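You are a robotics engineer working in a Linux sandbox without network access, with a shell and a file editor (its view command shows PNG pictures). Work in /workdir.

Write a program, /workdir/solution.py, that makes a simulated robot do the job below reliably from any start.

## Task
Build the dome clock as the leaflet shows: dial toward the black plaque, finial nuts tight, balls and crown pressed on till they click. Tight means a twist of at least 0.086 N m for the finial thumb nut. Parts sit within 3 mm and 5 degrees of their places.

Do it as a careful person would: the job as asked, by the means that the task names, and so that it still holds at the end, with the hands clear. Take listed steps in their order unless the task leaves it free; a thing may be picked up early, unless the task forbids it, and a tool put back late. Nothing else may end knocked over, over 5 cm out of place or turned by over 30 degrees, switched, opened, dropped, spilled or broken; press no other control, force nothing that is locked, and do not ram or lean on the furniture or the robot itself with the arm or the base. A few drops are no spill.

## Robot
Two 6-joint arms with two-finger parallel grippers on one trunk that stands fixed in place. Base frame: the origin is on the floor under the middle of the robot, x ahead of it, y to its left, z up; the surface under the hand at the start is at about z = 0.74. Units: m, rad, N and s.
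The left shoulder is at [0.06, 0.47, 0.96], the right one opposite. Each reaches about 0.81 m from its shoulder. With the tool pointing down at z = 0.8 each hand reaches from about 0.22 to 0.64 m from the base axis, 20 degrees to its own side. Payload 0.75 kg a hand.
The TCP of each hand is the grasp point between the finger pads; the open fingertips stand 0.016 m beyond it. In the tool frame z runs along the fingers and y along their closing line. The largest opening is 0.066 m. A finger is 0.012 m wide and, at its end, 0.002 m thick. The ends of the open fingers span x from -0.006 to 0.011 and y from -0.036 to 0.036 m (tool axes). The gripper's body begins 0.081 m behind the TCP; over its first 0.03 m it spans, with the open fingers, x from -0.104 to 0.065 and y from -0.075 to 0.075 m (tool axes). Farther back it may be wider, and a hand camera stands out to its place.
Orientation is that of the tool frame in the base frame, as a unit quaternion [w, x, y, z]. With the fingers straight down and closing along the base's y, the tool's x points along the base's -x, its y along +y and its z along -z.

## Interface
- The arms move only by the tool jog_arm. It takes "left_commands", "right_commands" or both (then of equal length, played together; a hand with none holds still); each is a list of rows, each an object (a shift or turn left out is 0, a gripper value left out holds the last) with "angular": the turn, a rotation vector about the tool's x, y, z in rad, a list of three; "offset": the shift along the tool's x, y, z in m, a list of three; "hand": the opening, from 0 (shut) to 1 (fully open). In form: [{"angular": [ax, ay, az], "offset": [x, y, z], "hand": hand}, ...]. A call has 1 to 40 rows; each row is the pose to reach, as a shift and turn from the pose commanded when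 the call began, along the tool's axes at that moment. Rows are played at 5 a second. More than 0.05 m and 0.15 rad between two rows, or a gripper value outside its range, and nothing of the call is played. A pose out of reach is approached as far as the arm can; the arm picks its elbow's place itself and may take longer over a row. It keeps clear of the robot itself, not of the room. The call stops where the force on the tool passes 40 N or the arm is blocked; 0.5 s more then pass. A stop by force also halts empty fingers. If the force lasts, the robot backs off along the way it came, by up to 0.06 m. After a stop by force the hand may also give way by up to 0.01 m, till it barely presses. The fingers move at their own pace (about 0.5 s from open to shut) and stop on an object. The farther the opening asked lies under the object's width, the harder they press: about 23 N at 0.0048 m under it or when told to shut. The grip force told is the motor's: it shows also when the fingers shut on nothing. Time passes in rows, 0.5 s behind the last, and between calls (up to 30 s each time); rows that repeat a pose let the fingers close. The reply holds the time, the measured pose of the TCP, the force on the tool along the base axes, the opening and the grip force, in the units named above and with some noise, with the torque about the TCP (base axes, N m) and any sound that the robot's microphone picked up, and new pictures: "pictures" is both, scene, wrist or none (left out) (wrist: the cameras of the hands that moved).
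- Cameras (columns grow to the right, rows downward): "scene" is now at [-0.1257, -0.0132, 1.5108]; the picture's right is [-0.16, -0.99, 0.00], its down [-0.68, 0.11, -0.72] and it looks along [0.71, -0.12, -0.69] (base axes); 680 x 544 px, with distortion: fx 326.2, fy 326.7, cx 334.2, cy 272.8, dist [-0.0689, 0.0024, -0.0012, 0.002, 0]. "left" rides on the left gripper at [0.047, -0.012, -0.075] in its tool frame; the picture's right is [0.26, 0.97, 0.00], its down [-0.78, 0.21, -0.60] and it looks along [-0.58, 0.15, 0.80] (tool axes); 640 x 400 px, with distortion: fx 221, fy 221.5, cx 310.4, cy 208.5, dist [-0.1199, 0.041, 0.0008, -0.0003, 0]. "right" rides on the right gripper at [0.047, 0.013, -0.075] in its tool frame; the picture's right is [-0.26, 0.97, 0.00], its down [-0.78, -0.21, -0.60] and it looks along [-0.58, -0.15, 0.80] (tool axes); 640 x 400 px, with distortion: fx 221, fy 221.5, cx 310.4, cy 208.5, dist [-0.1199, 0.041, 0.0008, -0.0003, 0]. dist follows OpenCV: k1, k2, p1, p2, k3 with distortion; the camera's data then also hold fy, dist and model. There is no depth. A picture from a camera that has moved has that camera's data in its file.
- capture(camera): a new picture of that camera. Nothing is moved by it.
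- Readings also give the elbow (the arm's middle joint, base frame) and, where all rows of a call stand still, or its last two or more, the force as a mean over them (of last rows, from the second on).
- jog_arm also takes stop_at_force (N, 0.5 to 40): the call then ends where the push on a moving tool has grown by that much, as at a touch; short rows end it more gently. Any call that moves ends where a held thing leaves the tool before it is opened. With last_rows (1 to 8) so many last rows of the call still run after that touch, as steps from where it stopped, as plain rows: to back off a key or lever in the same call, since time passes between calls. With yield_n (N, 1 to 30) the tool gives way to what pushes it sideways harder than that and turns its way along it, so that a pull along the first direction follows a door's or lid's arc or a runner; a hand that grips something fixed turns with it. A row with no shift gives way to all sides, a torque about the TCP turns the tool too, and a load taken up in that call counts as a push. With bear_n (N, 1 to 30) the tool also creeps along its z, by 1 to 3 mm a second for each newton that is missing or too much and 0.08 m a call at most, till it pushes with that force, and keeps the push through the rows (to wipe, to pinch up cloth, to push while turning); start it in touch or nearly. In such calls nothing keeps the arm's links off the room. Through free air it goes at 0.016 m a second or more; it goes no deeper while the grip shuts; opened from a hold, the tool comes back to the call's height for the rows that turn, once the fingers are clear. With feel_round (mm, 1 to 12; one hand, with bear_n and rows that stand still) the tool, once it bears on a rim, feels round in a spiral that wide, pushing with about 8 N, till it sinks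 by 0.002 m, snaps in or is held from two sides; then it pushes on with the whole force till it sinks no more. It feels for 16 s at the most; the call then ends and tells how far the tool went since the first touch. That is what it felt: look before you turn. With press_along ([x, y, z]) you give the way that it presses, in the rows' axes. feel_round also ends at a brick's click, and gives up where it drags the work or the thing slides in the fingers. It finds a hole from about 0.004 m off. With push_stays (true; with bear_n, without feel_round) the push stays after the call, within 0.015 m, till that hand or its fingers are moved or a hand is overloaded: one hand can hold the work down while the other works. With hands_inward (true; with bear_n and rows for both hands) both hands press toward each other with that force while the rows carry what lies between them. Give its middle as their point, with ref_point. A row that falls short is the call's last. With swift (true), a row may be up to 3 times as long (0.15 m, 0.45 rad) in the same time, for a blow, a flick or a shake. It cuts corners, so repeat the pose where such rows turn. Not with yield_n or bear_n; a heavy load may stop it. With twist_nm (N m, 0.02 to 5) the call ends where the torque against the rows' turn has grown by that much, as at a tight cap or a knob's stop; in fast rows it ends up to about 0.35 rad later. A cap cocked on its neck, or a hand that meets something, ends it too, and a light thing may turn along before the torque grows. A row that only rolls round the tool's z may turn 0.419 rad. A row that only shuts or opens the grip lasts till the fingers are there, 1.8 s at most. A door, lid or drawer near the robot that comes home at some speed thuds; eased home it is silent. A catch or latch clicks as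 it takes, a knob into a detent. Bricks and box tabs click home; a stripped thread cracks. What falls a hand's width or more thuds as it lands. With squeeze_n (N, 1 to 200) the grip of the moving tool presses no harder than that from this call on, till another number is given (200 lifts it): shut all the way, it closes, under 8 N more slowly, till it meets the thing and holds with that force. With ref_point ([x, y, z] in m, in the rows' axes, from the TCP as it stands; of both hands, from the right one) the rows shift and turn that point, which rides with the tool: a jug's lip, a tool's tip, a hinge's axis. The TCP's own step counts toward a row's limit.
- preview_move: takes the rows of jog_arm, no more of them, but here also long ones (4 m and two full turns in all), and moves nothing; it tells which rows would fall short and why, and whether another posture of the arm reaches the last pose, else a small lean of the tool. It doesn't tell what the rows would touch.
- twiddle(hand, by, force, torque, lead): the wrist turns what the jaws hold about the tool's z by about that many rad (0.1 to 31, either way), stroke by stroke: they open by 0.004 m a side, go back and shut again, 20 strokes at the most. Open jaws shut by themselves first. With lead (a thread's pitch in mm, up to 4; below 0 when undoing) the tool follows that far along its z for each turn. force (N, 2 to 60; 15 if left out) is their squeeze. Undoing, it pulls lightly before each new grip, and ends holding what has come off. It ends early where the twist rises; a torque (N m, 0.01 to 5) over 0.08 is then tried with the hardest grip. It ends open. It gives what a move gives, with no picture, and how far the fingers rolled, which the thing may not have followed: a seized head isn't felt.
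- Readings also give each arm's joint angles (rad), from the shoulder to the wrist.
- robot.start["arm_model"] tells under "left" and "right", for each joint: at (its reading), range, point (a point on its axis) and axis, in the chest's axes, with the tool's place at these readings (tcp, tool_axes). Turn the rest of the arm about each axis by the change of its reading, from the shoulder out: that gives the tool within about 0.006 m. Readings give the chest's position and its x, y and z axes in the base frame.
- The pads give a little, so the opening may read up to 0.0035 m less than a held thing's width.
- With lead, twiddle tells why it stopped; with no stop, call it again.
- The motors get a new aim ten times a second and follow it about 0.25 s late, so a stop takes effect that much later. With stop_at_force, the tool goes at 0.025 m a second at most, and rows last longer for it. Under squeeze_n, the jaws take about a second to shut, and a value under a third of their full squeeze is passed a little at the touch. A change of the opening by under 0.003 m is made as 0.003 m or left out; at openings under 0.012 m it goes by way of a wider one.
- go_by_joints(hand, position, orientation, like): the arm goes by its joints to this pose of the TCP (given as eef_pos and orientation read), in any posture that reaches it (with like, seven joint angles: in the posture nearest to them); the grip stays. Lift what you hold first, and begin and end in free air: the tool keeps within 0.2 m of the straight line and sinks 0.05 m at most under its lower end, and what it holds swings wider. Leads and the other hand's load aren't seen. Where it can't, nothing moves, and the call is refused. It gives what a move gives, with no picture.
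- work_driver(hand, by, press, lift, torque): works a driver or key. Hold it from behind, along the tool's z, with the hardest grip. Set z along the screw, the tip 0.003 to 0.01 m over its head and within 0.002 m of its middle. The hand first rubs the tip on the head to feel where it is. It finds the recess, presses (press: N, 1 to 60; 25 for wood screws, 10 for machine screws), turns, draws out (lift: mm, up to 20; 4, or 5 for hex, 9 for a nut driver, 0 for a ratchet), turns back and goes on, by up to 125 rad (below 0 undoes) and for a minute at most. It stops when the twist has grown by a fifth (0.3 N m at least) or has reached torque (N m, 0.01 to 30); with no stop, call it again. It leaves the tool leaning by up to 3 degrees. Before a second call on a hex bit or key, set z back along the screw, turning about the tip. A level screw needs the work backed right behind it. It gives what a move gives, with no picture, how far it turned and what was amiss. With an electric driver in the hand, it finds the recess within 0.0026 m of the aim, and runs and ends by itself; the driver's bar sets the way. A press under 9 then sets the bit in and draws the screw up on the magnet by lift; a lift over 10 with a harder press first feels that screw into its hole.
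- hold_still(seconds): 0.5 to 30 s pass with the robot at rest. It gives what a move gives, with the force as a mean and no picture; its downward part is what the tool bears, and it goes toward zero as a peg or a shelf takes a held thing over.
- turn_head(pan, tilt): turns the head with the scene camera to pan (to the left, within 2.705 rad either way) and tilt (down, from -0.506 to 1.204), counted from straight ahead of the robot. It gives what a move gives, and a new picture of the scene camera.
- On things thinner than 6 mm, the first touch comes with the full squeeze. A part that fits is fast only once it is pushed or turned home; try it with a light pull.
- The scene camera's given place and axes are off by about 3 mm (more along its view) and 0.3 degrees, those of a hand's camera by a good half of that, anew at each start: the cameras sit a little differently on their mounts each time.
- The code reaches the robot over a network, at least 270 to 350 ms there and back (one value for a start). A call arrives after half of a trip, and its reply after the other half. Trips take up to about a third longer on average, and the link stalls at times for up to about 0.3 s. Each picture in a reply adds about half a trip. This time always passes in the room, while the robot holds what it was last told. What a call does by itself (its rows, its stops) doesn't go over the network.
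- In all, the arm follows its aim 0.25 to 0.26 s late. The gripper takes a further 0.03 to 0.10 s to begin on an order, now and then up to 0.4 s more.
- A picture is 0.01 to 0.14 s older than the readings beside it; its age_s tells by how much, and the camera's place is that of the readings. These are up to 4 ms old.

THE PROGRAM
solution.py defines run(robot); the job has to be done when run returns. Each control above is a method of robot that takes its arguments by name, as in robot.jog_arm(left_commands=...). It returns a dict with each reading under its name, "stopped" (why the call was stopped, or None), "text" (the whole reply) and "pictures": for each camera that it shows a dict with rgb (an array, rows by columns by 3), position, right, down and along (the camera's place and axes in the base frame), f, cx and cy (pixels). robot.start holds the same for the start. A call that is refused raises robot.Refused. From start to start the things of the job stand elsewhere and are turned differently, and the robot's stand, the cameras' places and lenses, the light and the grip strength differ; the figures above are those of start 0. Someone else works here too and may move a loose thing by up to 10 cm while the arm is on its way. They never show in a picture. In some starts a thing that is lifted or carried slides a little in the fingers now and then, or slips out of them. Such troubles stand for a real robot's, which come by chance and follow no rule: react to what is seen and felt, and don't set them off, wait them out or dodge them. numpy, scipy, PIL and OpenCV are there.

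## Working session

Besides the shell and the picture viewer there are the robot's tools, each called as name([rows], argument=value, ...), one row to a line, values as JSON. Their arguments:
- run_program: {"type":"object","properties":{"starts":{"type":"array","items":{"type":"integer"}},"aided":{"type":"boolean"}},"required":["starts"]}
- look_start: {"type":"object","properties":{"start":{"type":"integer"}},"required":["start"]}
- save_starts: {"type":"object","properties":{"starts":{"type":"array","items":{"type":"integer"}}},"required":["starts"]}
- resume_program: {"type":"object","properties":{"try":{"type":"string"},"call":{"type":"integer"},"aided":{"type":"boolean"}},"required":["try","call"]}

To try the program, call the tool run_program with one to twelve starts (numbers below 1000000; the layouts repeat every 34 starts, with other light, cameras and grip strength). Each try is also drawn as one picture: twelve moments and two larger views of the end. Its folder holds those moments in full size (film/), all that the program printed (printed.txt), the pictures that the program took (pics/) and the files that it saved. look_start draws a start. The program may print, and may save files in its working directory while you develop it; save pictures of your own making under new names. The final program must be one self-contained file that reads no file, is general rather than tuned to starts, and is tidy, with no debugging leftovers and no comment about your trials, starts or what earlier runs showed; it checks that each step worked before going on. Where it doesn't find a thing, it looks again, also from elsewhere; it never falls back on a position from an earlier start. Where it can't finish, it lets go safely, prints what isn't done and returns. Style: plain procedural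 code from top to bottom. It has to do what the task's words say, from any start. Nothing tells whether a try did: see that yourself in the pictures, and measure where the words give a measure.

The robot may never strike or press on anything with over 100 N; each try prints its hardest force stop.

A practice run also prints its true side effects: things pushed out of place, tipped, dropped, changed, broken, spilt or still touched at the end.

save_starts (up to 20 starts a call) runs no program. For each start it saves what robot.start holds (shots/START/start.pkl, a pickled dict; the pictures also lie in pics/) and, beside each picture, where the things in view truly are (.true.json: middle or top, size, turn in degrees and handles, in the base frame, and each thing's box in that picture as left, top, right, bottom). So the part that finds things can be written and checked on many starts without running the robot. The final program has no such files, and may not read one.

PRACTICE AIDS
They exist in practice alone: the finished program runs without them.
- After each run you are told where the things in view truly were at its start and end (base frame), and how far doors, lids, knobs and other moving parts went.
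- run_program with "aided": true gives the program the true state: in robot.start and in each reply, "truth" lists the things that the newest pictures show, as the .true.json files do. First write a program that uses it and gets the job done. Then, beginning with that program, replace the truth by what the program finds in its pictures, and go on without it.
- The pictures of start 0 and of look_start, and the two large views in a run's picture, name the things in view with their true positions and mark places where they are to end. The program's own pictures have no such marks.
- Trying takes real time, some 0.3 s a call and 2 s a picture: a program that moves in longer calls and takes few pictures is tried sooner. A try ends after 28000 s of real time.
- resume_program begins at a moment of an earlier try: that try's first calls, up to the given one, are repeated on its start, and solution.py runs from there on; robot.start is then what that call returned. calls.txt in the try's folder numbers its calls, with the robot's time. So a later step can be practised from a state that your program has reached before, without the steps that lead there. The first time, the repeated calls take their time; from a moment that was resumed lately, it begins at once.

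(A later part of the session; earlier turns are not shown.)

```bash
cd /workdir; cat src/f_*.py src/g_*.py
```

```text
# ---------------------------------------------------------------- moving the soft arms

NOW = {"robot": None, "reply": None, "part": {}}  # the last reply, and the part that is being put on
WIDEST = 0.066
TOUCH = 3.5
WRIST_DRAG = 0.06  # about the twist that is read while the wrist rolls unhindered
STIFFNESS = np.array([100.0, 300.0, 280.0, 100.0, 90.0, 10.0])
# For each arm: the commanded pose if it is known, what is added to the joints' lead, where each joint stands in its friction
# band (-1 to 1), the point of the tool that is to be placed exactly, and the push that is read in free air.
ARMS = {hand: {"aim": None, "trim": np.zeros(6), "way": np.zeros(6), "point": np.zeros(3), "idle": 0.0} for hand in HANDS}


def order(control, moving=None, **arguments):
    """Calls a control of the robot, and watches for clicks and for what slips from the fingers."""
    reply = NOW["reply"] = getattr(NOW["robot"], control)(**arguments)
    if moving and (reply["stopped"] or "commanded pose is now" in reply["text"] or "robot's body" in reply["text"]):
        ARMS[moving]["aim"] = None
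    if any(sound in str(reply.get("heard")) for sound in ("snap", "click")):
        NOW["part"]["clicked"] = True
    for thing in filter(None, map(held_by, HANDS)):
        if not holds(thing["where"], thing["hold"], 0.0015):
            ARMS[thing["where"]]["aim"] = None
            lose(thing)
            raise RuntimeError("the %s slipped from the fingers" % thing["kind"])
    return reply


def tool_now(hand):
    return true_pose(hand, read_joints(NOW["reply"], hand), read_pose(NOW["reply"], hand))


def joints_now(hand):
    q = read_joints(NOW["reply"], hand)
    fine = true_joints(hand, tool_now(hand), q)
    return q if fine is None or np.abs(fine - q).max() > 0.02 else fine


def width_now(hand):
    return NOW["reply"][hand + "_gripper_width"]


def holds(hand, grip, slack=0.0):
    """True if the fingers' opening is what that grip on a thing makes it."""
    return grip["widths"][0] - slack < width_now(hand) < grip["widths"][1] + slack


def held_by(hand):
    return next((thing for thing in THINGS.values() if thing["where"] == hand), None)


def load_of(hand):
    thing = held_by(hand)
    return thing and (thing["kind"], thing["in_hand"])


def bands(hand, q):
    """The joints sag and stick: the middle and half width of the lead that the command has over them."""
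    tool, origins, _ = links(hand, q)
    elbow, out = [norm((point - SHOULDER[hand])[:2]) for point in (origins[2], carry(tool, [0, 0, -0.1]))]
    middle = np.array([0, 0.0035 - 0.05 * out, 0.03 * (elbow - out), 0, 0, 0]) + ARMS[hand]["trim"]
    return middle, np.array([0.005, 0.002 + 0.5 * np.clip(-middle[1], 0, 0.05), 0.0065, 0.0015, 0.0015, 0.004])


def command_for(hand, q):
    middle, half = bands(hand, q)
    return q + middle + half * ARMS[hand]["way"]


def go(hand, q):
    """Commands these joint angles outright. False if that is refused or stopped."""
    arm, aim = ARMS[hand], tool_at(hand, command_for(hand, q))
    x, y, z, w = Rotation.from_matrix(aim[:3, :3]).as_quat().tolist()
    before, arm["aim"] = arm["aim"], aim
    try:
        order("go_by_joints", hand, hand=hand, position=aim[:3, 3].tolist(), orientation=[w, x, y, z],
              like=np.insert(q, 2, 0.0).tolist())
    except NOW["robot"].Refused:
        arm["aim"] = before
    return arm["aim"] is aim


def aim_of(hand):
    """The commanded pose; a stop leaves it in doubt, so then the arm is first commanded to where it is."""
    if ARMS[hand]["aim"] is None and not go(hand, joints_now(hand)):
        ARMS[hand]["aim"] = read_pose(NOW["reply"], hand)
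    return ARMS[hand]["aim"]


def play(hand, aims, opening=None, **options):
    """Sends poses to command as rows, with more between them where they lie far apart. False if that was stopped."""
    arm, rows = ARMS[hand], []
    for aim in aims:
        last = rows[-1] if rows else aim_of(hand)
        twist = twist_between(last, aim)
        count = int(max(norm(twist[:3]) / 0.045, norm(twist[3:]) / 0.14)) + 1
        rows += [between(last, aim, k / count) for k in range(1, count + 1)]
    while rows and arm["aim"] is not None:
        steps = [inverse(arm["aim"]) @ row for row in rows[:40]]
        count = next((k for k, step in enumerate(steps) if norm(vector_of(step[:3, :3])) > 2.5), len(steps))
        commands = [{"offset": step[:3, 3].tolist(), "angular": vector_of(step[:3, :3]).tolist()} for step in steps[:count]]
        if opening is not None:
            commands[0]["hand"] = float(np.clip(opening / WIDEST, 0, 1))
        more = options if count == len(rows) else dict(options, pictures="none")
        arm["aim"], rows = rows[count - 1], rows[count:]
        if "robot's body" in order("jog_arm", hand, **{hand + "_commands": commands, "pictures": "none", **more})["text"]:
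            ROOM["barred"].append((hand, tool_now(hand)))
            raise RuntimeError("the robot's body is in the way of the %s arm" % hand)
    return arm["aim"] is not None


def set_opening(hand, opening, **options):
    play(hand, [aim_of(hand)] * 2, opening, **options)


def picture(hand):
    play(hand, [aim_of(hand)], pictures="wrist")
    return view_of(NOW["reply"], hand)


def miss(hand, goal):
    """How far the tool's chosen point is from where the goal has it."""
    return carry(goal, ARMS[hand]["point"]) - carry(tool_now(hand), ARMS[hand]["point"])


def steadied(hand, goal):
    """The tool's pose and joints now, with a slight wobble of the wrist from the goal's orientation left out."""
    pose, q = tool_now(hand), joints_now(hand)
    if norm(twist_between(pose, goal)[3:]) < 0.012:
        calm = shifted(goal, -miss(hand, goal))
        calm_q = true_joints(hand, calm, q)
        if calm_q is not None:
            return calm, calm_q
    return pose, q


def slide(hand, goal, pace=0.02, learn=True, **options):
    """One straight move to the goal; what it falls short by is added to later moves."""
    arm, aims = ARMS[hand], []
    start, first = steadied(hand, goal)
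    twist, q = twist_between(start, goal), first
    count = int(max(norm(twist[:3]) / pace, norm(twist[3:]) / (4 * pace))) + 1
    for k in range(1, count + 1):
        before, q = q, true_joints(hand, between(start, goal, k / count), q)
        if q is None:
            raise RuntimeError("a straight move leaves the reach of the %s arm" % hand)
        rate = (q - before) * count
        arm["way"] = arm["way"] + (np.sign(rate) - arm["way"]) * np.interp(np.abs(rate), [0.0005, 0.0015, 0.008], [0, 0.7, 1])
        command = command_for(hand, q)
        aims.append(tool_at(hand, command))
    done = play(hand, aims + aims[-1:], **options)
    if done and learn:
        q = steadied(hand, goal)[1]
        middle, half = bands(hand, q)
        moved = (q - first) * np.sign(rate) > 0.0025
        arm["way"] = np.where(moved, np.sign(rate), np.clip((command - q - middle) / half, -1, 1))
        arm["trim"] = np.clip(arm["trim"] + 0.8 * np.clip(command - command_for(hand, q), -0.02, 0.02), -0.08, 0.08)
        arm["idle"] = NOW["reply"][hand + "_wrist_force"][2]
    return done


def push_now(hand):
    return NOW["reply"][hand + "_wrist_force"][2] - ARMS[hand]["idle"]


def nudge(hand, shift):
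    """Lets the wrist, which sticks least, shift the tool's chosen point in all later moves."""
    tool, origins, axes = links(hand, joints_now(hand))
    lever = carry(tool, ARMS[hand]["point"]) - origins[3]
    slopes = np.r_[np.cross(axes[3:], lever).T[:2], [0.1 * axes[3:] @ UP]]
    ARMS[hand]["trim"][3:] += np.linalg.solve(slopes.T @ slopes + 0.02 ** 2 * np.eye(3), slopes.T @ np.r_[shift[:2], 0])


def sink(hand, goal):
    """A step down on which no big joint turns back. False if the tool then bears on something."""
    q = true_joints(hand, goal, joints_now(hand))
    if q is None:
        raise RuntimeError("the %s arm can't go down there" % hand)
    start = aim_of(hand)
    ARMS[hand]["way"][1] = 1.0
    aim = tool_at(hand, command_for(hand, q))
    count = int(norm(aim[:3, 3] - start[:3, 3]) / 0.006) + 1
    done = play(hand, [between(start, aim, k / count) for k in range(1, count + 1)] + [aim])
    return done and push_now(hand) < TOUCH


def rest(hand, shift=(0, 0), down=0.3, **options):
    """Commands the big joints to stick where they are, and the wrist to shift the tool's chosen point."""
    arm = ARMS[hand]
    arm["trim"][3:], arm["way"] = 0, np.array([0, down, 0, 0, 0, 0])
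    nudge(hand, shift)
    return play(hand, [tool_at(hand, command_for(hand, joints_now(hand)))] * 2, **options)


def roll(hand, angle, step=0.4, **options):
    """Turns the tool about its own z. False if that was stopped."""
    count = int(abs(angle) / step) + 1
    rows = [{"angular": [0.0, 0.0, angle * k / count]} for k in range(1, count + 1)]
    ARMS[hand]["aim"] = spun(aim_of(hand), angle)
    return not order("jog_arm", hand, **{hand + "_commands": rows}, pictures="none", **options)["stopped"]


def press(hand, goal, force, **options):
    """Holds the tool's chosen point over the goal's, at the height it has, and pushes straight down with the force."""
    arm = ARMS[hand]
    q = true_joints(hand, shifted(goal, -miss(hand, goal)[2] * UP), joints_now(hand))
    if q is None:
        raise RuntimeError("the %s arm can't press there" % hand)
    tool, origins, axes = links(hand, q)
    arm["way"] = np.array([0, 1.0, 0, 0, 0, 0])
    torque = np.cross(axes, carry(tool, arm["point"]) - origins) @ (-force * UP)
    return play(hand, [tool_at(hand, command_for(hand, q) + torque / STIFFNESS)] * 3, **options)


def swing(hand, q):
    """Goes by the joints to these angles, in slow rows where that is refused or the heavy dome is carried."""
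    aim_of(hand)
    arm, here = ARMS[hand], joints_now(hand)
    arm.update(trim=np.zeros(6), way=np.sign(q - here))
    heavy = bool(held_by(hand)) and held_by(hand)["kind"] == "dome"
    if not heavy and go(hand, q):
        return True
    paces = [0.04, 0.02, 0.04, 0.07, 0.04, 0.07] if heavy else 0.09
    stops = np.linspace(here, q, int(np.abs((q - here) / paces).max()) + 2)[1:]
    return arm["aim"] is not None and play(hand, [tool_at(hand, command_for(hand, stop)) for stop in [*stops, q]])


# ---------------------------------------------------------------- clearance, postures and ways

ROOM = {
    "table": None,  # spots on the table within reach
    "inside": None,  # how far inside the table's edges they lie
    "sought": None,  # spots where parts are sought; the robot's stand hides the nearest of them from the head
    "shown": None,  # the pixels of the head's picture that show the table
    "leaflet": np.zeros((0, 3)),  # points on and round the leaflet
    "stand": None,  # the leaflet as a body
    "reserved": np.zeros((0, 3)),  # points where nothing is to be set down
    "coming": np.zeros((0, 3)),  # points that the clock is going to take up
    "barred": [],  # hands and tool poses at which something was in the way
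}
PARKED = np.array([0.1, -0.75, 2.0, 0.0, 1.75, 0.0])
FLIP = pose_of(rot=np.diag([-1.0, 1.0, -1.0]))


def own_body_points():
    a, z = np.meshgrid(np.arange(0, 6.28, 0.15), np.arange(0.83, 1.03, 0.02))
    radius = np.where(z < 0.92, 0.115, 0.075)
    column = np.c_[(radius * np.cos(a)).ravel(), (radius * np.sin(a)).ravel(), z.ravel()]
    x, y = np.meshgrid(np.arange(0.03, 0.171, 0.02), np.arange(-0.7, 0.7, 0.02))
    plate = np.c_[x.ravel(), y.ravel(), np.full(x.size, 0.855)]
    return np.vstack([plate, plate[x.ravel() > 0.16] - 0.03 * UP, plate[x.ravel() > 0.16] - 0.06 * UP]
                     + [column + SHOULDER[hand] * [1, 1, 0] for hand in HANDS])


OWN_BODY = own_body_points()


def obstacles(but=(), extra=()):
    """Points on everything that stands about, but for the named things; a row each for x, y and z."""
    clouds = [carry(place_of(thing), KINDS[thing["kind"]]["skin"]) for thing in THINGS.values()
              if thing["name"] not in but and thing["where"] not in HANDS]
    clouds += [carry(pose, KINDS[kind_named(name)]["skin"]) for name, pose in LOST.items() if name not in THINGS]
    return np.vstack(clouds + [ROOM["leaflet"], ROOM["coming"], OWN_BODY] + list(extra)).T.copy()


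def boxed(cloud, low, high):
    return cloud.compress(((cloud > low[:, None]) & (cloud < high[:, None])).all(0), axis=1)


def seen_from(pose, cloud):
    return pose[:3, :3].T @ (cloud - pose[:3, 3:])


def block_distance(block, cloud, limit):
    cloud = boxed(cloud, block["low"] - limit, block["high"] + limit)
    return float((block["planes"][:, :3] @ cloud + block["planes"][:, 3:]).max(0).min(initial=limit))


def height_of(block, pose):
    """How high the block's lowest corner is above the table."""
    return (block["corners"] @ pose[2, :3]).min() + pose[2, 3] - TABLE


def clearance(hand, q, opening, cloud, load=None, limit=0.02):
    """The least room (m) that fingers, hand, forearm and a load (kind, pose in the hand) have at these joint angles.

    The table counts as an obstacle for all but the fingertips and the load, which only must not enter it.
    """
    tool, origins, _ = links(hand, q + ERRORS[hand][:6])
    tool, rooms = shoulder_error(hand) @ tool, [limit]
    corners = carry(tool, HAND_BOX)
    local = seen_from(tool, boxed(cloud, corners.min(0) - limit, corners.max(0) + limit))
    for block in PALM:
        rooms += [block_distance(block, local, limit + 0.002) - 0.002, height_of(block, tool) - 0.001]
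    for side in (-1, 1):
        finger = pose_of([0, side * opening / 2, 0])
        for block in FINGER_BLOCKS[side]:
            low = height_of(block, tool @ finger) - 0.0008
            rooms += [block_distance(block, local - finger[:3, 3:], limit), limit if low > 0 else low]
    if load:
        hull, pose = KINDS[load[0]]["hull"], tool @ load[1]
        corners = carry(pose, hull["corners"])
        local = seen_from(pose, boxed(cloud, corners.min(0) - limit, corners.max(0) + limit))
        rooms += [block_distance(hull, local, limit), height_of(hull, pose) + 0.005]
    elbow, wrist = origins[2], origins[3]
    tall = boxed(cloud, np.minimum(elbow, wrist) - 0.08, np.maximum(elbow, wrist) + 0.08).T - elbow
    share = np.clip(tall @ (wrist - elbow) / FOREARM ** 2, 0, 1)
    return min(*rooms, np.linalg.norm(tall - share[:, None] * (wrist - elbow), axis=1).min(initial=1.0) - 0.05)


def strain(q):
    """How awkward a posture is: near a stop, stretched out, or with a straight wrist (1 is a lot)."""
    if q is None or (q < JOINT_LOW + 0.1).any() or (q > JOINT_HIGH - 0.1).any() or q[2] < 0.5 or abs(q[3]) > 2.0:
        return np.inf
    return (max(0.0, 0.95 - q[2]) / 0.45) ** 2 + (max(0.0, 0.45 - abs(q[4])) / 0.25) ** 2 + 0.15 * q[3] ** 2 + 0.01 * q[5] ** 2


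def joints_along(hand, poses, near=None):
    """Joint angles for the poses in turn, in one posture, or None where that can't be."""
    path = []
    for pose in poses:
        q = true_joints(hand, pose, path[-1] if path else near)
        if strain(q) == np.inf or (path and np.abs(q - path[-1]).max() > 0.9):
            return None
        path.append(q)
    return path


def way_room(hand, stops, opening, cloud, load, enough):
    """The least room along a way by the joints; close to its ends less is asked for."""
    least = np.inf
    ends = [true_tool(hand, stops[k])[:3, 3] for k in (0, -1)]
    for a, b in zip(stops, stops[1:]):
        count = int(np.abs((b - a) * [1, 1, 1, 0.4, 0.5, 0.3]).max() / 0.035) + 2
        for q in np.linspace(a, b, count)[1:]:
            away = min(norm(true_tool(hand, q)[:3, 3] - end) for end in ends)
            wanted = min(0.03, 0.002 + 0.3 * away)
            least = min(least, clearance(hand, q, opening, cloud, load, 0.031) - wanted)
            if least < enough:
                return least
    return least


def ways_between(hand, here, goal):
    """Ways by the joints: the direct one, ways that keep the tool's lean over higher stops, and ways that lean the arm back."""
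    yield [here, goal]
    ends = true_tool(hand, here), true_tool(hand, goal)
    for lift in (0.0, 0.05, 0.12):
        for share in (0.0, 0.2, 0.4):
            tops = [between(*ends, part) for part in (share, 1 - share)]
            tops = [shifted(top, (max(end[2, 3] for end in ends) + lift - top[2, 3]) * UP) for top in tops]
            stops = [true_joints(hand, top, near) for top, near in zip(tops, (here, goal))]
            if all(strain(q) < np.inf and np.abs(q - near).max() < 1.5 for q, near in zip(stops, (here, goal))):
                yield [here] + stops + [goal]
    for lean in (0.15, 0.3, 0.5, 0.8):
        for tuck in (0, -0.6, 0.6):
            up = lean * np.array([0, -1.0, tuck, 0, -min(tuck, 0), 0])
            for stops in ([(here + goal) / 2 + up], [here + up, goal + up]):
                yield [here] + [np.clip(q, JOINT_LOW + [0.05, 0.05, 0.4, 0.05, 0.05, 0.05], JOINT_HIGH - 0.05) for q in stops] + [goal]


def best_way(hand, goal):
    cloud, best = obstacles(), (-np.inf, None)
    for stops in ways_between(hand, joints_now(hand), goal):
        room = way_room(hand, stops, width_now(hand), cloud, load_of(hand), best[0])
        best = max(best, (room, stops), key=lambda way: way[0])
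        if room >= 0:
            break
    if best[0] < -0.015:
        raise RuntimeError("the %s arm has no clear way" % hand)
    return best[1]


def parked(hand):
    return np.abs(joints_now(hand) - PARKED).max() < 0.15


def travel(hand, goal):
    """Takes the arm to these joint angles by a way that keeps clear of things; the other arm gets out of the way."""
    other = HANDS[1 - HANDS.index(hand)]
    if goal is not PARKED and not parked(other):
        travel(other, PARKED)
    for _ in range(3):
        for q in best_way(hand, goal)[1:]:
            if np.abs(q - joints_now(hand)).max() > 0.02 and not swing(hand, q):
                raise RuntimeError("the %s arm was stopped on its way" % hand)
            if np.abs(q - joints_now(hand)).max() > 0.4:
                break
        else:
            return
    raise RuntimeError("the %s arm doesn't take the posture asked for" % hand)
```

```bash
cd /workdir; cat src/h_*.py
```

```text
# ---------------------------------------------------------------- choosing a grip

SPOKES = 24
SPOKE = 2 * np.pi / SPOKES
LIFT = 0.08
LEANS = np.array([-40, -30, -15, 0, 15, 30, 40, 50, 60])
STEEPEST = {"base": 60, "pendulum": 60, "dome": 60}  # how far the tool may lean on these (degrees); 50 on the rest
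# The tool's headings, in spokes from the thing's own x, or from its axis where it lies.
EVERY, ALONG, ACROSS = range(SPOKES), (0, 12), (6, 18)
SKEW = (1, 2, 3, 9, 10, 11, 13, 14, 15, 21, 22, 23)  # these hold a thing only roughly, to move it on the table
# Where things may be pinched: the headings, the point, how far beyond the TCP that lies, the width there (mm), a cost.
PINCHES = {
    "base": [(EVERY, (0, 0, 35), 10, 17.4, 0),  # by the socket, or by the socket and a rod
             (ACROSS, (-21.15, 0, 35), 10, 59.7, 0), (ACROSS, (21.15, 0, 35), 10, 59.7, 0)],
    "pendulum": [(EVERY, (0, 0, 55), 6, 10.7, 0)],
    "ball": [(EVERY, (0, 0, 8.8), 10, 19.6, 0)],
    "pillar": [(EVERY, (0, 0, 60), 6, 15.5, 0)],
    "platform": [(ALONG, (0, 0, 1.5), 9, 27.4, 0), (ALONG, (0, 0, 1.2), 16, 27.4, 2),  # by its edges, or by a pin
                 (EVERY, (-14, 0, 10), 11.5, 5, 6), (EVERY, (14, 0, 10), 11.5, 5, 6)],
    "nut": [(EVERY, (0, 0, 9.5), 10.5, 15, 0)],
    "movement": [(ACROSS, (0, 0, 44), 6, 47.5, 0), (ALONG, (0, -2.2, 44), 6, 31.2, 4),  # sides, dial and back, or boss
                 (EVERY, (0, 0, 68), 11, 14.4, 6)],
    "crown": [(EVERY, (0, 0, 20), 10.2, 16, 0)],
    "dome": [(EVERY, (0, 0, 214), 7, 23.5, 0)],
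}
LYING_PINCHES = {
    "pendulum": [(ALONG, (0, 0, 55), 10, 10.7, 0), (SKEW, (0, 0, 55), 10, 10.7, 5),
                 (ALONG, (0, 0, 6), 11, 7.2, 3), (SKEW, (0, 0, 6), 11, 7.2, 6)],
    "pillar": [(ALONG, (0, 0, 60), 10, 14.3, 0), (ALONG, (0, 0, 35), 10, 13, 1.5), (SKEW, (0, 0, 35), 10, 13, 5)],
    "nut": [(ALONG, (0, 0, 9.5), 10.5, 15, 0), (ACROSS, (0, 0, 14), 10.5, 28, 2), (SKEW, (0, 0, 7), 10.5, 15, 5)],
    "movement": [(ALONG, (0, 0, 44), 6, 47.5, 0), (SKEW, (0, 0, 36), 6, 47.5, 5), (EVERY, (0, -16, 35.5), 14, 61.5, 2)],
    "movement on its side": [(ALONG, (0, -2.2, 44), 6, 31.2, 0), (SKEW, (0, -2.2, 36), 6, 31.2, 5)],
    "crown": [(ALONG, (0, 0, 20), 10.2, 16, 0), (ACROSS, (0, 0, 17), 10.2, 34, 2), (SKEW, (0, 0, 20), 10.2, 16, 5)],
}


def upright(pose):
    return tilt_of(pose) < 0.2


def lying(pose):
    return tilt_of(pose) > 1


def heading_of(pose):
    """Where a thing's axis points if it lies or leans, else where its own x points."""
    return yaw_of(pose) if upright(pose) else float(np.arctan2(pose[1, 2], pose[0, 2]))


def tool_rot(heading, lean):
    """With a lean above 0 the tool points along the heading, the camera beneath it."""
    return rot_z(heading) @ rot_y(-lean) @ FLIP[:3, :3]


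def pinches_on(kind, pose):
    """The pinches that suit the way a thing rests, and the axes in which their headings and leans count."""
    level = rot_z(heading_of(pose))
    if kind == "ball" or upright(pose):
        return PINCHES[kind], level
    if not lying(pose):
        return PINCHES[kind], pose[:3, :3]
    if kind != "movement":
        return LYING_PINCHES.get(kind, []), level
    axis = np.abs(pose[2, :2]).argmin()
    across = pose[:3, axis] * np.sign(pose[:3, axis] @ level[:, 1])
    return LYING_PINCHES["movement on its side" if axis else "movement"], rot_between(level[:, 1], across) @ level


def grips_on(kind, pose):
    """The grips that could take the thing where it is."""
    grips, (pinches, frame) = [], pinches_on(kind, pose)
    tipped = frame[2, 2] < 0.99
    for spokes, point, depth, width, cost in pinches:
        spare = 15 * (spokes is SKEW)
        hold = {"widths": np.array([width - 3, width + 3 + spare]) * MM, "rough": spokes is SKEW,
                "opening": min(WIDEST, (width + 13 + spare + 13 * tipped) * MM)}
        for lean, spoke in product(LEANS[LEANS <= STEEPEST.get(kind, 50)] * DEG, spokes):
            rot = frame @ tool_rot(spoke * SPOKE, lean)
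            pad = MM * np.array([4.7 + 1.5 * np.sin(lean), 0, depth + 2 * abs(np.sin(lean))])
            if kind == "nut" and upright(pose) and lean == 0:
                pad[0] = 1 * MM  # near the axis that the wrist rolls about
            on_flat = 6 * (np.sin(tilt_of(pose)) * np.sin(spoke * SPOKE)) ** 2 * (kind == "ball")
            tool = pose_of(carry(pose, MM * np.array(point)) - rot @ pad, rot)
            grips.append(dict(hold, grip=inverse(pose) @ tool, pad=pad, cost=cost + on_flat))
    return grips


def all_round(pose, count=SPOKES):
    """The pose turned about the vertical through its origin, in so many steps."""
    return [twisted(pose, np.r_[0, 0, 0, 0, 0, k * 2 * np.pi / count]) for k in range(count)]


def station(hand, tool, rise):
    """A place of the tool that is reached from so far straight above, with the cost of its postures."""
    path = joints_along(hand, (shifted(tool, share * rise * UP) for share in (0, 0.15, 0.4, 0.7, 1)))
    cost = np.inf
    if path and not any(hand == other and gap(tool, barred) < 0.03 and norm(twist_between(tool, barred)[3:]) < 0.4
                        for other, barred in ROOM["barred"]):
        cost = 0.5 * strain(path[0]) + 0.3 * strain(path[-1]) + 0.5 * tilt_of(tool @ FLIP) ** 2
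        cost += 0.4 * max(0.0, 1.6 - path[0][2])  # a stretched arm is unsteady
    return {"hand": hand, "tool": tool, "rise": rise, "path": path, "cost": cost, "crowding": None}


def crowding(place, opening, cloud, own=None):
    """What it costs that things stand near the hand on its way down to a station."""
    if place["crowding"] is None:
        room = 1.0
        for q in place["path"]:
            room = min(room, clearance(place["hand"], q, opening, cloud, limit=0.012))
            if room < 0.001 or (own is not None and clearance(place["hand"], q, opening, own, limit=0.002) < 0.001):
                room = 0.0
                break
        place["room"] = room
        place["crowding"] = np.inf if room < 0.001 else 3 * (1 - room / 0.012) ** 3
    return place["crowding"]


def plan_carry(thing, here, goals, drop, steepest=None):
    """The best way to take a thing from 'here' (None: it is in a hand already) and set it at one of the goals, or None.

    It is let down from 'drop' above the goal, the tool leaning by 'steepest' at most.
    """
    kind = thing["kind"]
    if steepest is None:
        steepest = LEANS.max() if here is None else STEEPEST.get(kind, 50)
    lowest = -np.cos((steepest + 4) * DEG)
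    options, goals = [], np.array(goals)
    held = here is None and dict(thing["hold"], grip=inverse(thing["in_hand"]))
    for hand in [thing["where"]] if held else HANDS:
        sets = {}
        for grip in [held] if held else grips_on(kind, here):
            ends = [end for end in goals @ grip["grip"] if end[2, 2] < lowest and (lying(goals[0]) or not grip["rough"])]
            take = {"cost": 0.0, "crowding": 0.0} if held or not ends else station(hand, here @ grip["grip"], LIFT)
            for end in ends if take["cost"] < np.inf else ():
                key = np.floor(end[:3] * [100, 100, 100, 2000] + 0.37).tobytes()
                if key not in sets:
                    sets[key] = station(hand, end, drop)
                options.append((grip["cost"] + take["cost"] + 1.5 * sets[key]["cost"], take, sets[key], grip))
    cloud, own, best = obstacles([thing["name"]]), carry(place_of(thing) if held else here, KINDS[kind]["skin"]).T, {"cost": np.inf}
    for cost, take, put_down, grip in sorted(options, key=lambda option: option[0]):
        if cost >= best["cost"]:
            break
        cost += crowding(take, grip["opening"], cloud, own)
        if cost < best["cost"]:
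            cost += crowding(put_down, grip["opening"] - 0.004, cloud)
        if cost < best["cost"]:
            best = dict(grip, cost=cost, hand=put_down["hand"], take=take, set=put_down,
                        goal=put_down["tool"] @ inverse(grip["grip"]))
    return best if best["cost"] < np.inf else None


def resting(kind, spot, rot=np.eye(3)):
    """The pose of a thing that rests on the table so turned, its middle over the spot."""
    solid = KINDS[kind]["solid"]
    middle = rot @ solid["middle"]
    return pose_of([spot[0] - middle[0], spot[1] - middle[1], TABLE - (np.vstack(solid["corners"]) @ rot[2]).min()], rot)


def all_rests(kind, spot, rot=np.eye(3)):
    return [resting(kind, spot, rot_z(k * SPOKE) @ rot) for k in range(SPOKES)]


def free_spots(thing):
    """Places on the table with room for the thing and a hand, the handiest first."""
    cloud, spots = obstacles([thing["name"]], [ROOM["reserved"]]).T, ROOM["table"]
    footprint = np.linalg.norm(KINDS[thing["kind"]]["hull"]["corners"][:, :2], axis=1).max()
    room = KDTree(cloud[:, :2]).query(spots, distance_upper_bound=0.2)[0] - max(footprint, 0.017)
    tall = KDTree(cloud[cloud[:, 2] > TABLE + 0.05, :2]).query(spots, distance_upper_bound=0.2)[0]
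    reach = np.min([np.linalg.norm(spots - SHOULDER[hand][:2], axis=1) for hand in HANDS], axis=0)
    cost = (np.maximum(0.06 - room, 0) / 0.04) ** 2 + (np.maximum(0.14 - tall, 0) / 0.08) ** 2 + ((reach - 0.43) / 0.15) ** 2
    cost += np.linalg.norm(spots - place_of(thing)[:2, 3], axis=1) + 2 * np.abs(spots[:, 1])
    cost[(room < 0.018) | (ROOM["inside"] < footprint + 0.02)] = np.inf
    chosen = []
    while len(chosen) < 24 and cost.min() < np.inf:
        chosen.append(spots[cost.argmin()])
        cost[np.linalg.norm(spots - chosen[-1], axis=1) < 0.065] = np.inf
    return chosen


def starting_pose(thing):
    return None if thing["where"] in HANDS else place_of(thing)


def plan_stop(thing, onward):
    """The best carry to a place on the table from where 'onward' has a plan, or else to one where it can be stood up."""
    kind, here, lay = thing["kind"], starting_pose(thing), thing["stay"]["pose"]
    spots, standing, as_is = free_spots(thing), np.eye(3), lay[:3, :3]

    def stand_up(pose):
        return plan_carry(thing, pose, all_rests(kind, pose[:2, 3]), LIFT)

    ways = [(standing, onward)] if upright(lay) else [(as_is, onward), (standing, onward), (as_is, stand_up)]
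    for rot, then in ways[:1] if kind == "crown" else ways:
        best = {"total": np.inf}
        for number, spot in enumerate(spots):
            rests = all_rests(kind, spot, rot)
            if best["total"] < 3 + 0.5 * number or not plan_carry(thing, here, rests, LIFT):
                continue
            for group in [rests] if rot is standing and not KINDS[kind]["turns"] else [[rest] for rest in rests[::2]]:
                later = then(group[0])
                first = later and later["cost"] < best["total"] and plan_carry(thing, here, group, LIFT)
                if first and first["cost"] + later["cost"] + 0.1 * number < best["total"]:
                    best = dict(first, total=first["cost"] + later["cost"] + 0.1 * number)
        if best["total"] < np.inf:
            return best
    return None
```

```bash
cd /workdir; cat src/i_*.py
```

```text
# ---------------------------------------------------------------- finding things in pictures

BOARD_TOP = 0.008
PLATFORM_REST, RACK = 0.0195, (0.05, 0.058)  # its height on the rack, and how far that is from the board's middle
LEAFLET_LEAN = 0.42  # it leans back by a little more than this share of its height
# The parts in the order in which they are sought; the small ones are told apart together.
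GROUPS = [["pillar 1", "pillar 2"], ["platform"], ["movement"], ["pendulum"], ["dome"],
          ["ball 1", "ball 2", "ball 3", "ball 4", "nut 1", "nut 2", "crown"]]
# How each kind may rest: the tilt of its axis and its turn about that (degrees), the count of headings to try,
# and how unlikely that is.
RESTS = {"ball": [(0, 0, 1, 0)], "nut": [(90, 0, 12, 0), (0, 0, 1, 0.12)], "crown": [(90, 0, 12, 0)],
         "pillar": [(0, 0, 1, 0), (90, 0, 18, 0.1)], "pendulum": [(0, 0, 32, 0), (35, 0, 30, 0.05), (111, 0, 24, 0.1)],
         "platform": [(0, 0, 24, 0)], "dome": [(0, 0, 1, 0)],
         "movement": [(0, 0, 16, 0)] + [(90, turn, 16, 0.05) for turn in (-90, 90, -14, -166)]}
CLOSE = 0.001  # a view is a close one where its pixels are smaller than this
BALL_RADIUS, BALL_CENTRE = 0.0103, 0.0084
BALL_TILTS = (0, 51, 71, 101, 124, 153, 180)  # at these a ball lies still
CIRCLE = np.c_[np.cos(np.arange(48) * np.pi / 24), np.sin(np.arange(48) * np.pi / 24)]
# Points on the base's plaque and on the movement's dial: neither is brass, and both face their own -y.
FRONTS = {"base": box_piece((-9, -3, 3, 9), (-76.3,), (11.5, 13)), "movement": box_piece((-16, -8, 8, 16), (-18.4,), (24, 47))}


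def largest_blob(mask):
    labels, _ = ndimage.label(ndimage.binary_opening(mask > 0.5, iterations=2))
    sizes = np.bincount(labels.ravel(), minlength=2)
    return np.argwhere(labels == 1 + sizes[1:].argmax())[:, ::-1]


def map_room(view):
    """Finds the table top and the leaflet that stands on it in the head's picture."""
    top = largest_blob(view["table"])
    if len(top) < 5000:
        raise RuntimeError("the table is not in sight")
    edges = ConvexHull(points_at_height(view, top, TABLE)[:, :2]).equations
    grid = np.stack(np.meshgrid(np.arange(0.1, 0.9, 0.01), np.arange(-0.8, 0.8, 0.01)), -1).reshape(-1, 2)
    below = points_at_height(view, np.stack(np.meshgrid(*map(np.arange, view["table"].shape[::-1])), -1), TABLE)
    room, shown = [-(points[..., :2] @ edges[:, :2].T + edges[:, 2]).max(-1) for points in (grid, below)]
    shown = shown > 0.01
    sides = edges[edges[:, 0] > -0.8]
    sought = np.minimum(-(grid @ sides[:, :2].T + sides[:, 2]).max(-1), np.minimum(room + 0.09, grid[:, 0] - 0.13))
    labels, _ = ndimage.label(view["rgb"].min(2) > 1.25 * np.median(sample(view["rgb"], top[None, ::20])[..., 1]))
    sheet = shown & (labels == 1 + np.bincount(labels[shown], minlength=2)[1:].argmax())
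    paper = largest_blob(ndimage.binary_closing(sheet, iterations=6))
    if len(paper) > 500:
        foot = np.array([(x, paper[paper[:, 0] == x, 1].max()) for x in np.unique(paper[:, 0])])
        foot = level = points_at_height(view, foot, TABLE)[:, :2]
        for limit in (0.04, 0.015, 0.006):
            slope, front = np.polyfit(level[:, 1], level[:, 0], 1)
            level = foot[foot[:, 0] < front + slope * foot[:, 1] + limit]
        wall = grid[(np.abs(grid[:, 0] - front - slope * grid[:, 1] - 0.05) < 0.055)
                    & (grid[:, 1] > level[:, 1].min() - 0.02) & (grid[:, 1] < level[:, 1].max() + 0.02)]
        rising = np.r_[LEAFLET_LEAN * unit(np.array([1, -slope])), 1]
        ROOM["leaflet"] = np.array([[x, y, TABLE] + height * rising for x, y in wall[::2] for height in np.arange(0, 0.29, 0.02)])
        ROOM["stand"] = body_of(ROOM["leaflet"])
        sheet = cv2.fillConvexPoly(np.zeros_like(view["covered"]), cv2.convexHull(paper.astype(np.int32)), 1)
        shown &= sheet == 0
        behind = sample(sheet, pixels_of(view, np.c_[grid, np.full(len(grid), TABLE)])[None])[0] > 0
        before = np.where(behind, 0, KDTree(wall).query(grid)[0])
        room, sought = np.minimum(room, before), np.minimum(sought, before + 0.01)
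    near = np.min([np.linalg.norm(grid - SHOULDER[hand][:2], axis=1) for hand in HANDS], axis=0) < 0.78
    free = near & (room > 0.001)
    ROOM.update(table=grid[free], inside=room[free], sought=grid[near & (sought > 0.025)], shown=shown)


def find_wood(view):
    """Finds the board and the crown's block in the head's picture, by their colour and sizes."""
    wood = ndimage.binary_closing(view["wood"] * ROOM["shown"], iterations=2)
    for name, height, least, turn in (("board", BOARD_TOP, 1000, 0.06), ("block", 0.015, 60, 0.3)):
        blob = largest_blob(wood)
        if name not in THINGS and len(blob) > least:
            (x, y), (long, wide), angle = cv2.minAreaRect(points_at_height(view, blob, TABLE + height)[:, :2].astype(np.float32))
            put(name, pose_of([x, y, TABLE], rot_z((angle + 90 * (wide > long)) * DEG)), doubt_of(0.008, turn))
        if name in THINGS:
            grown = place_of(THINGS[name]) @ np.diag([1.2, 1.2, 1.2, 1])
            wood &= paint(view, KINDS[name]["solid"], grown, np.zeros_like(view["covered"])) == 0


def find_disc(view):
    """Finds the base in the head's picture as the largest patch of brass; how it is turned stays open."""
    blob = largest_blob(view["brass"] * ROOM["shown"])
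    if len(blob) < 400:
        raise RuntimeError("the base is not in sight")
    middle = np.median(points_at_height(view, blob, TABLE + 0.02), axis=0)
    turn = place_of(THINGS["base"])[:3, :3] if "base" in THINGS else None
    put_disc(pose_of([middle[0], middle[1], TABLE], turn), 0.015)


def find_rods(views, within):
    """Turns the base, by 'within' at most, so that its rods stand where the views show thin pale tips."""
    base, yaws = place_of(THINGS["base"]), np.arange(-within, within, DEG)
    tips = np.array([carry(spun(base, yaw), box_piece((-ROD, ROD), (0,), (ROD_TOP - 10, ROD_TOP - 4))) for yaw in yaws])
    for view in views:
        locate(view)
        blue = view["rgb"][..., 2]
        view["thin"] = np.clip(cv2.GaussianBlur(blue - cv2.morphologyEx(blue, cv2.MORPH_OPEN, np.ones((9, 9))), (0, 0), 1.5), 0, 30)
    THINGS["base"]["stay"]["sightings"] = []
    put("base", spun(base, yaws[votes(views, tips, "thin")[0].sum(1).argmax()]), doubt_of(0.002, 0.04))
    for view in views:
        notice(view, ["base"])


def support(kind, spots):
    """How high above the table a thing rests at these spots: on the board, or the platform on the board's rack."""
    if "board" not in THINGS:
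        return np.zeros(spots.shape[:-1])
    board = place_of(THINGS["board"])
    local = np.abs((spots - board[:2, 3]) @ board[:2, :2])
    racked = (np.abs(local - RACK) < 0.025).all(-1) & (kind == "platform")
    return np.where(racked, PLATFORM_REST, (local < [0.115, 0.085]).all(-1) * BOARD_TOP)


def brass_spots(views, kind, count):
    """The places where most views agree on brass at the height of such a thing's middle."""
    low, high = ROOM["sought"].min(0) - 0.02, ROOM["sought"].max(0) + 0.02
    grid = np.stack(np.meshgrid(*[np.arange(a, b, 0.003) for a, b in zip(low, high)]), -1)
    height = {"pendulum": 0.016, "nut": 0.008, "crown": 0.008}.get(kind, outer_body(kind)["middle"][2])
    shown, seen = votes(views, np.dstack([grid, TABLE + height + support(kind, grid)]))
    share = ndimage.gaussian_filter(shown / (seen + 0.3), {"pendulum": 4, "platform": 5, "movement": 4}.get(kind, 1.5))
    peaks = (share == ndimage.maximum_filter(share, 7)) & (share > 0.2)
    spots = grid[peaks][np.argsort(-share[peaks])]
    beside = np.linalg.norm(spots - place_of(THINGS["base"])[:2, 3], axis=1) > BASE_RADIUS
    return spots[beside & (KDTree(ROOM["sought"]).query(spots)[0] < 0.01)][:count]


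def coarseness(view, point, radius=0.0):
    """The size of a pixel at the point; infinite unless it is in sight, with what lies within the radius."""
    points = point + radius * np.array([[0, 0, 0], [1, 0, 0], [-1, 0, 0], [0, 1, 0], [0, -1, 0]])
    return norm(point - view["pose"][:3, 3]) / view["focal"][0] if in_sight(view, pixels_of(view, points)).all() else np.inf


def likeness(views, kind, pose):
    """How well such a thing at about this pose explains the nearest views, and where they would have it."""
    body, stuff = KINDS[kind]["features"][0]
    sizes = np.array([coarseness(view, carry(pose, body["middle"])) for view in views])
    total, weights, place = 0.0, 1e-9, 1e-9 * pose[:3, 3]
    for k in np.argsort(sizes)[:min(4, np.isfinite(sizes).sum())]:
        score, moved = match(views[k], body, stuff, pose, 0.006 + 0.2 * body["radius"])
        total, weights, place = total + score / sizes[k], weights + 1 / sizes[k], place + moved[:3, 3] / sizes[k]
    return total / (weights + 50), pose_of(place / weights, pose[:3, :3])


def ways_to_rest(kind):
    """The turns with which such a thing may rest, and how unlikely each is."""
    return [(rot_z(k * 2 * np.pi / count) @ rot_y(tilt * DEG) @ rot_z(turn * DEG), odd) for tilt, turn, count, odd in RESTS[kind]
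            for k in range(count if tilt else count // max(KINDS[kind]["turns"], 1))]


def rests_at(views, kind, spot, ways=None):
    """The ways in which such a thing may rest at the spot, each with its score, the likeliest first."""
    options = []
    for rot, odd in ways or ways_to_rest(kind):
        score, pose = likeness(views, kind, shifted(resting(kind, spot, rot), support(kind, spot) * UP))
        options.append((score - odd, pose))
    return sorted(options, key=lambda option: -option[0])


def joint_fit(views, kind, pose, spread):
    """Fits a thing to the edges in all the views at once: how well they bear it out, and its pose."""
    features, fixed = KINDS[kind]["features"], doubt_of(1e-6, 1e-6, 1e-6, 1e-6)
    edges, widest = [(body, "any") for body, _ in features], 8 + 0.4 * outer_body(kind)["radius"] / MM
    for reach in np.geomspace(widest, 2, 16).round():
        fits = [fit(view, features[:1] if reach > 7 else edges, pose, fixed, (reach,)) for view in views]
        pose = twisted(pose, np.linalg.solve(sum(found["information"] for found in fits) + np.diag(spread ** -2),
                                             sum(found["pull"] for found in fits)))
    shares = [fit(view, edges, pose, doubt_of(0.0005, 0.01, 0.01, 0.0005), (2, 2))["share"] for view in views]
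    return np.mean(shares) + likeness(views, kind, pose)[0] / 2, pose


def true_rest(views, kind, spot):
    """How a part lies at the spot by several close views: in one of the usual ways, unless it clearly leans on something."""
    rots = Rotation.random(1500 if KINDS[kind]["turns"] else 300, random_state=0).as_matrix()
    anyhow = rests_at(views, kind, spot, [(rot, 0) for rot in rots if kind != "platform" or rot[2, 2] > 0.5])
    usual = rests_at(views, kind, spot)
    level = [joint_fit(views, kind, pose, doubt_of(0.002, 0.1, 1e-4, 1e-4)) for _, pose in usual[:8]]
    leaning = [joint_fit(views, kind, pose, doubt_of(0.002, 0.1, 0.1, 0.002)) for _, pose in usual[:3] + anyhow[:12]]
    return max(level + [(score - 0.08, pose) for score, pose in leaning], key=lambda option: option[0])


def outline_contrast(view, body, pose, shifts):
    """For each shift of the body: how much of its outline lies on a change of colour, and how much is in sight."""
    eye = carry(inverse(pose), view["pose"][:3, 3])
    points, _, out = outline(body, eye, 0.002 / norm(eye), 0.0005 / norm(eye))
    inner, outer = [pixels_of(view, shifts[:, None] + carry(pose, points + side * MM * out)) for side in (-1.3, 1.3)]
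    change, sight = np.linalg.norm(sample(view["rgb"], inner) - sample(view["rgb"], outer), axis=2), in_sight(view, outer)
    return np.array([(np.minimum(change / 30, 1) * sight).mean(1), sight.mean(1)])


def seek_on_deck(views, kind):
    """How well the views bear out that such a thing has fallen onto the base's deck, and its pose there."""
    body, views, options = outer_body(kind), [without_others(view, "base") for view in views], []
    shifts = MM * np.array([(x, y, DECK) for x, y in product(range(-58, 59, 2), repeat=2) if 18 < np.hypot(x, y) < 58])
    for rot, _ in ways_to_rest(kind):
        pose = resting(kind, place_of(THINGS["base"])[:2, 3], rot)
        contrast, sight = sum(outline_contrast(view, body, pose, shifts) for view in views)
        pose = shifted(pose, shifts[np.argmax(contrast / (sight + 0.5))])
        for view in views * 2:
            found = fit(view, [(body, "any")], pose, doubt_of(0.001, 0.1), (3, 2))
            pose = between(pose, found["pose"], 0.6)
        fits = [fit(view, [(body, "any")], pose, doubt_of(0.0005, 0.02), (2, 2)) for view in views]
        shares = [found["share"] for found in fits if found["count"] > 12]
        options.append((sum(shares) / max(len(shares), 3), pose))
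    return max(options, key=lambda option: option[0])


def edge_fit(view, kind, pose):
    """The share of the outline that a close view bears out once a resting thing is fitted from this pose, and the fit."""
    features = KINDS[kind]["features"]
    spread = doubt_of(0.002, 0.2 if KINDS[kind]["turns"] or not upright(pose) else 0.002)
    found = fit(view, features, pose, spread, (8, 6, 4, 3, 2))
    plain = fit(view, [(body, "any") for body, _ in features], found["pose"], spread / 3, (3, 2))
    return (found["share"] + plain["share"]) / 2, found["pose"]


def likeliest(views, kind, spot):
    """The score and pose of the best way for such a thing to rest at the spot; a small one's edges count too."""
    options = rests_at(views, kind, spot)
    sizes = [coarseness(view, carry(options[0][1], outer_body(kind)["middle"]), 0.018) for view in views]
    if min(sizes) > CLOSE or kind not in map(kind_named, GROUPS[-1]):
        return options[0]
    fits = [(score, *edge_fit(views[np.argmin(sizes)], kind, pose)) for score, pose in options[:6]]
    return max(((score + share - 0.6, pose) for score, share, pose in fits), key=lambda option: option[0])


def put_at_rest(name, pose, shift, turn):
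    """Notes a thing on the table; the turn of a round one that stands upright doesn't matter."""
    return put(name, pose, doubt_of(shift, turn if KINDS[kind_named(name)]["turns"] or not upright(pose) else 0.002))


def find(names, views):
    """Seeks the named things among the brass that nothing else accounts for, and that no other kind explains better."""
    kinds = [kind_named(name) for name in names]
    rivals = {kind_named(name) for group in GROUPS if names[0] in group for name in group}
    for name in set(names) & set(THINGS):
        THINGS.pop(name)["stay"]["sightings"] = []
    for view in views:
        locate(view)
    clear = [without_others(view, glass=True) for view in views]
    spots = brass_spots(clear, kinds[0], 2 * len(names) + 6)
    rests = {kind: [likeliest(clear, kind, spot) for spot in spots] for kind in rivals}
    scores = {kind: np.array([score for score, _ in rests[kind]]) for kind in rivals}
    best = np.max(list(scores.values()), axis=0)
    table = np.array([scores[kind] - 2 * np.maximum(best - scores[kind] - 0.12, 0) for kind in kinds])
    for row, column in zip(*linear_sum_assignment(table, maximize=True)):
        if table[row, column] > 0.4:
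            put_at_rest(names[row], rests[kinds[row]][column][1], 0.004, 0.25)
    for view in views:
        notice(view, names)


def refit(thing, view):
    """Fits the likeliest ways of resting to the edges in a close view, and keeps the best. False if none suits."""
    name, kind, was, best = thing["name"], thing["kind"], place_of(thing), (0.0, None)
    clear = without_others(view, name)
    for bonus, pose in [(0.1, was)] + [(0.0, pose) for _, pose in rests_at([clear], kind, middle_of(thing)[:2])[:6]]:
        share, pose = edge_fit(clear, kind, pose)
        best = max(best, (share + likeness([clear], kind, pose)[0] + bonus, pose), key=lambda option: option[0])
    if best[0] < 1.05:
        return False
    if np.abs(twist_between(was, best[1])[3:]).max() > 0.05 or gap(was, best[1]) > 0.002:
        thing["stay"]["sightings"] = []
        put_at_rest(name, best[1], 0.002, 0.05)
    elif name in view["seen"]:
        return True
    return bool(notice(view, [name]))


def find_turn(thing, first, views, within):
    """Finds how a part on the base is turned and tilted, by fits from many guesses round the first."""
    rocks = thing["kind"] == "pendulum"
    spread = doubt_of(0.0007, 0.05, 0.04 if rocks else 0.003, 0.0004)

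    def best_at(yaws):
        options = []
        for yaw, *tilt in product(yaws, *[(-0.06, 0, 0.06) if rocks else (0,)] * 2):
            guess = twisted(pose_of(first[:3, 3], rot_z(yaw)), np.r_[0, 0, 0, tilt, 0])
            found = fit(views[0], thing["features"], guess, spread, (4, 3, 2))
            counts = [fit(view, thing["features"], found["pose"], spread / 4, (2,))["count"] for view in views[1:]]
            options.append((found["count"] + sum(counts), found["pose"]))
        return max(options, key=lambda option: option[0])

    for view in views:
        locate(view)
    count, pose = best_at(yaw_of(first) + np.arange(-within, within + DEG, 4 * DEG))
    if rocks and len(views) > 1 and 0 < len(riders(thing["name"])) < 4:
        # Its arms are all alike, so only the balls show whether it has spun farther.
        farther = best_at(sorted(yaw_of(pose) + np.array([-0.5, 0.5, 1]) * np.pi, key=lambda yaw: abs(wrap(yaw - yaw_of(first)))))
        if farther[0] > 1.15 * count:
            pose = farther[1]
    features, where = thing["features"], thing["where"]
    put(thing["name"], pose, spread / [1, 1, 1, 2, 2, 2]).update(features=features, where=where)
    return sum(thing["name"] in notice(view, [thing["name"]]) for view in views)


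def front_evidence(thing, views):
    """Above 0 if the views show the plaque or the dial where the thing's pose has it, below 0 if they show it opposite."""
    evidence = 0.0
    for sign, pose in ((1, place_of(thing)), (-1, spun(place_of(thing), np.pi))):
        points = carry(pose, FRONTS[thing["kind"]])
        for view in views:
            facing = -unit(view["pose"][:3, 3] - points[0]) @ pose[:3, 1]
            blueness, seen = votes([without_others(view, thing["name"])], points[None], "blueness")
            if facing > 0.3 and seen.all():
                sharp = min(1.5, 0.001 / coarseness(view, points[0]))
                evidence += sign * facing * sharp * np.clip((np.median(blueness) - 0.53) / 0.15, -1.5, 1.5)
    return evidence


def square_to(directions):
    """Two directions that are square to each of these, and to one another."""
    first = unit(np.cross(directions, [0.6, 0.48, 0.64]))
    return np.stack([first, np.cross(directions, first)], -2)


def ball_rim(view, centre):
    """Where the view has a ball's centre, the ways from there to its outline, and how far that lies outside a sphere's."""
    for reach in (8, 5, 4):
        out = CIRCLE @ square_to(unit(view["pose"][:3, 3] - centre))
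        pixels = pixels_of(view, centre + BALL_RADIUS * out)
        slope = (pixels_of(view, centre + (BALL_RADIUS + MM) * out) - pixels) / MM
        offsets, found = edge_offsets(view, pixels, unit(slope), "brass", reach)
        if found.sum() < len(CIRCLE) / 2:
            return None
        offsets, out, step = (offsets / np.linalg.norm(slope, axis=1))[found], out[found], np.zeros(4)
        slopes = np.c_[out, np.ones(len(out))]
        for width in (0.002, 0.001, 0.0005, 0.0004):
            weighted = slopes.T / (1 + ((offsets - slopes @ step) / width) ** 2) ** 2
            step = np.linalg.solve(weighted @ slopes + np.diag([0.1, 0.1, 0.1, 3]), weighted @ offsets)
        centre = centre + step[:3]
    return centre, out, offsets - slopes @ step


def flat_evidence(view, flats, centre, out, offsets):
    """For each way that a ball's flat may face: does the outline show a cut there, and the picture a dark hole?"""
    beyond = np.arccos(BALL_CENTRE / BALL_RADIUS) - np.arccos(np.clip(flats @ out.T, -1, 1))
    cut = BALL_RADIUS * (np.cos(np.maximum(beyond, 0)) - 1)
    by_outline = (np.log1p((offsets / 0.0005) ** 2) - np.log1p(((offsets - cut) / 0.0005) ** 2)).sum(1) / 25
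    middles, ring = centre + BALL_CENTRE * flats[:, None], MM * CIRCLE[::3] @ square_to(flats)
    hole, face = pixels_of(view, middles + np.hstack([0.8 * ring, 1.9 * ring])), pixels_of(view, middles + 4.6 * ring)
    light = np.log(view["rgb"][..., 0] + 12)
    dark = np.percentile(sample(light, face), 20, axis=1) - np.percentile(sample(light, hole), 20, axis=1)
    facing = (unit(view["pose"][:3, 3] - middles[:, 0]) * flats).sum(1) * in_sight(view, face).all(1)
    return by_outline + 2 * np.clip((facing - 0.25) / 0.3, 0, 1) * (np.clip(dark, -0.05, 0.5) - 0.15)


def ball_pose(views, centre):
    """How a ball at about this centre lies by these views, and by what margin; None if fewer than three show it."""
    rots = np.array([rot_z(heading) @ rot_y(tilt * DEG) for tilt in BALL_TILTS
                     for heading in np.arange(0, 360 if tilt else 1, 5) * DEG])
    rims = [(view, rim) for view in views for rim in [ball_rim(view, centre)] if rim]
    if len(rims) < 3:
        return None, 0.0
    squares = [square_to(unit(rim[0] - view["pose"][:3, 3])) for view, rim in rims]
    centre = np.linalg.lstsq(np.vstack(squares), np.hstack([square @ rim[0] for square, (_, rim) in zip(squares, rims)]),
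                             rcond=None)[0]
    floor = TABLE + support("ball", centre[:2])
    scores = sum(flat_evidence(view, -rots[:, :, 2], *rim) for view, rim in rims)
    scores[0] += np.clip((floor + 0.00915 - centre[2]) / 0.004, -0.3, 0.25)  # on its flat a ball stands lower
    best = scores.argmax()
    centre[2] = floor + (BALL_RADIUS if best else BALL_CENTRE)
    others = rots[:, :, 2] @ rots[best, :, 2] < np.cos(35 * DEG)
    return pose_of(centre - BALL_CENTRE * rots[best, :, 2], rots[best]), scores[best] - scores[others].max()


def turn_about(thing):
    """Takes a thing's front to be where its back was thought to be; what it carries stays where it is."""
    for rider in riders(thing["name"]):
        rider["mount"] = spun(np.eye(4), np.pi) @ rider["mount"]
    put(thing["name"], spun(place_of(thing), np.pi), doubt_of(0.002, 0.03))
```

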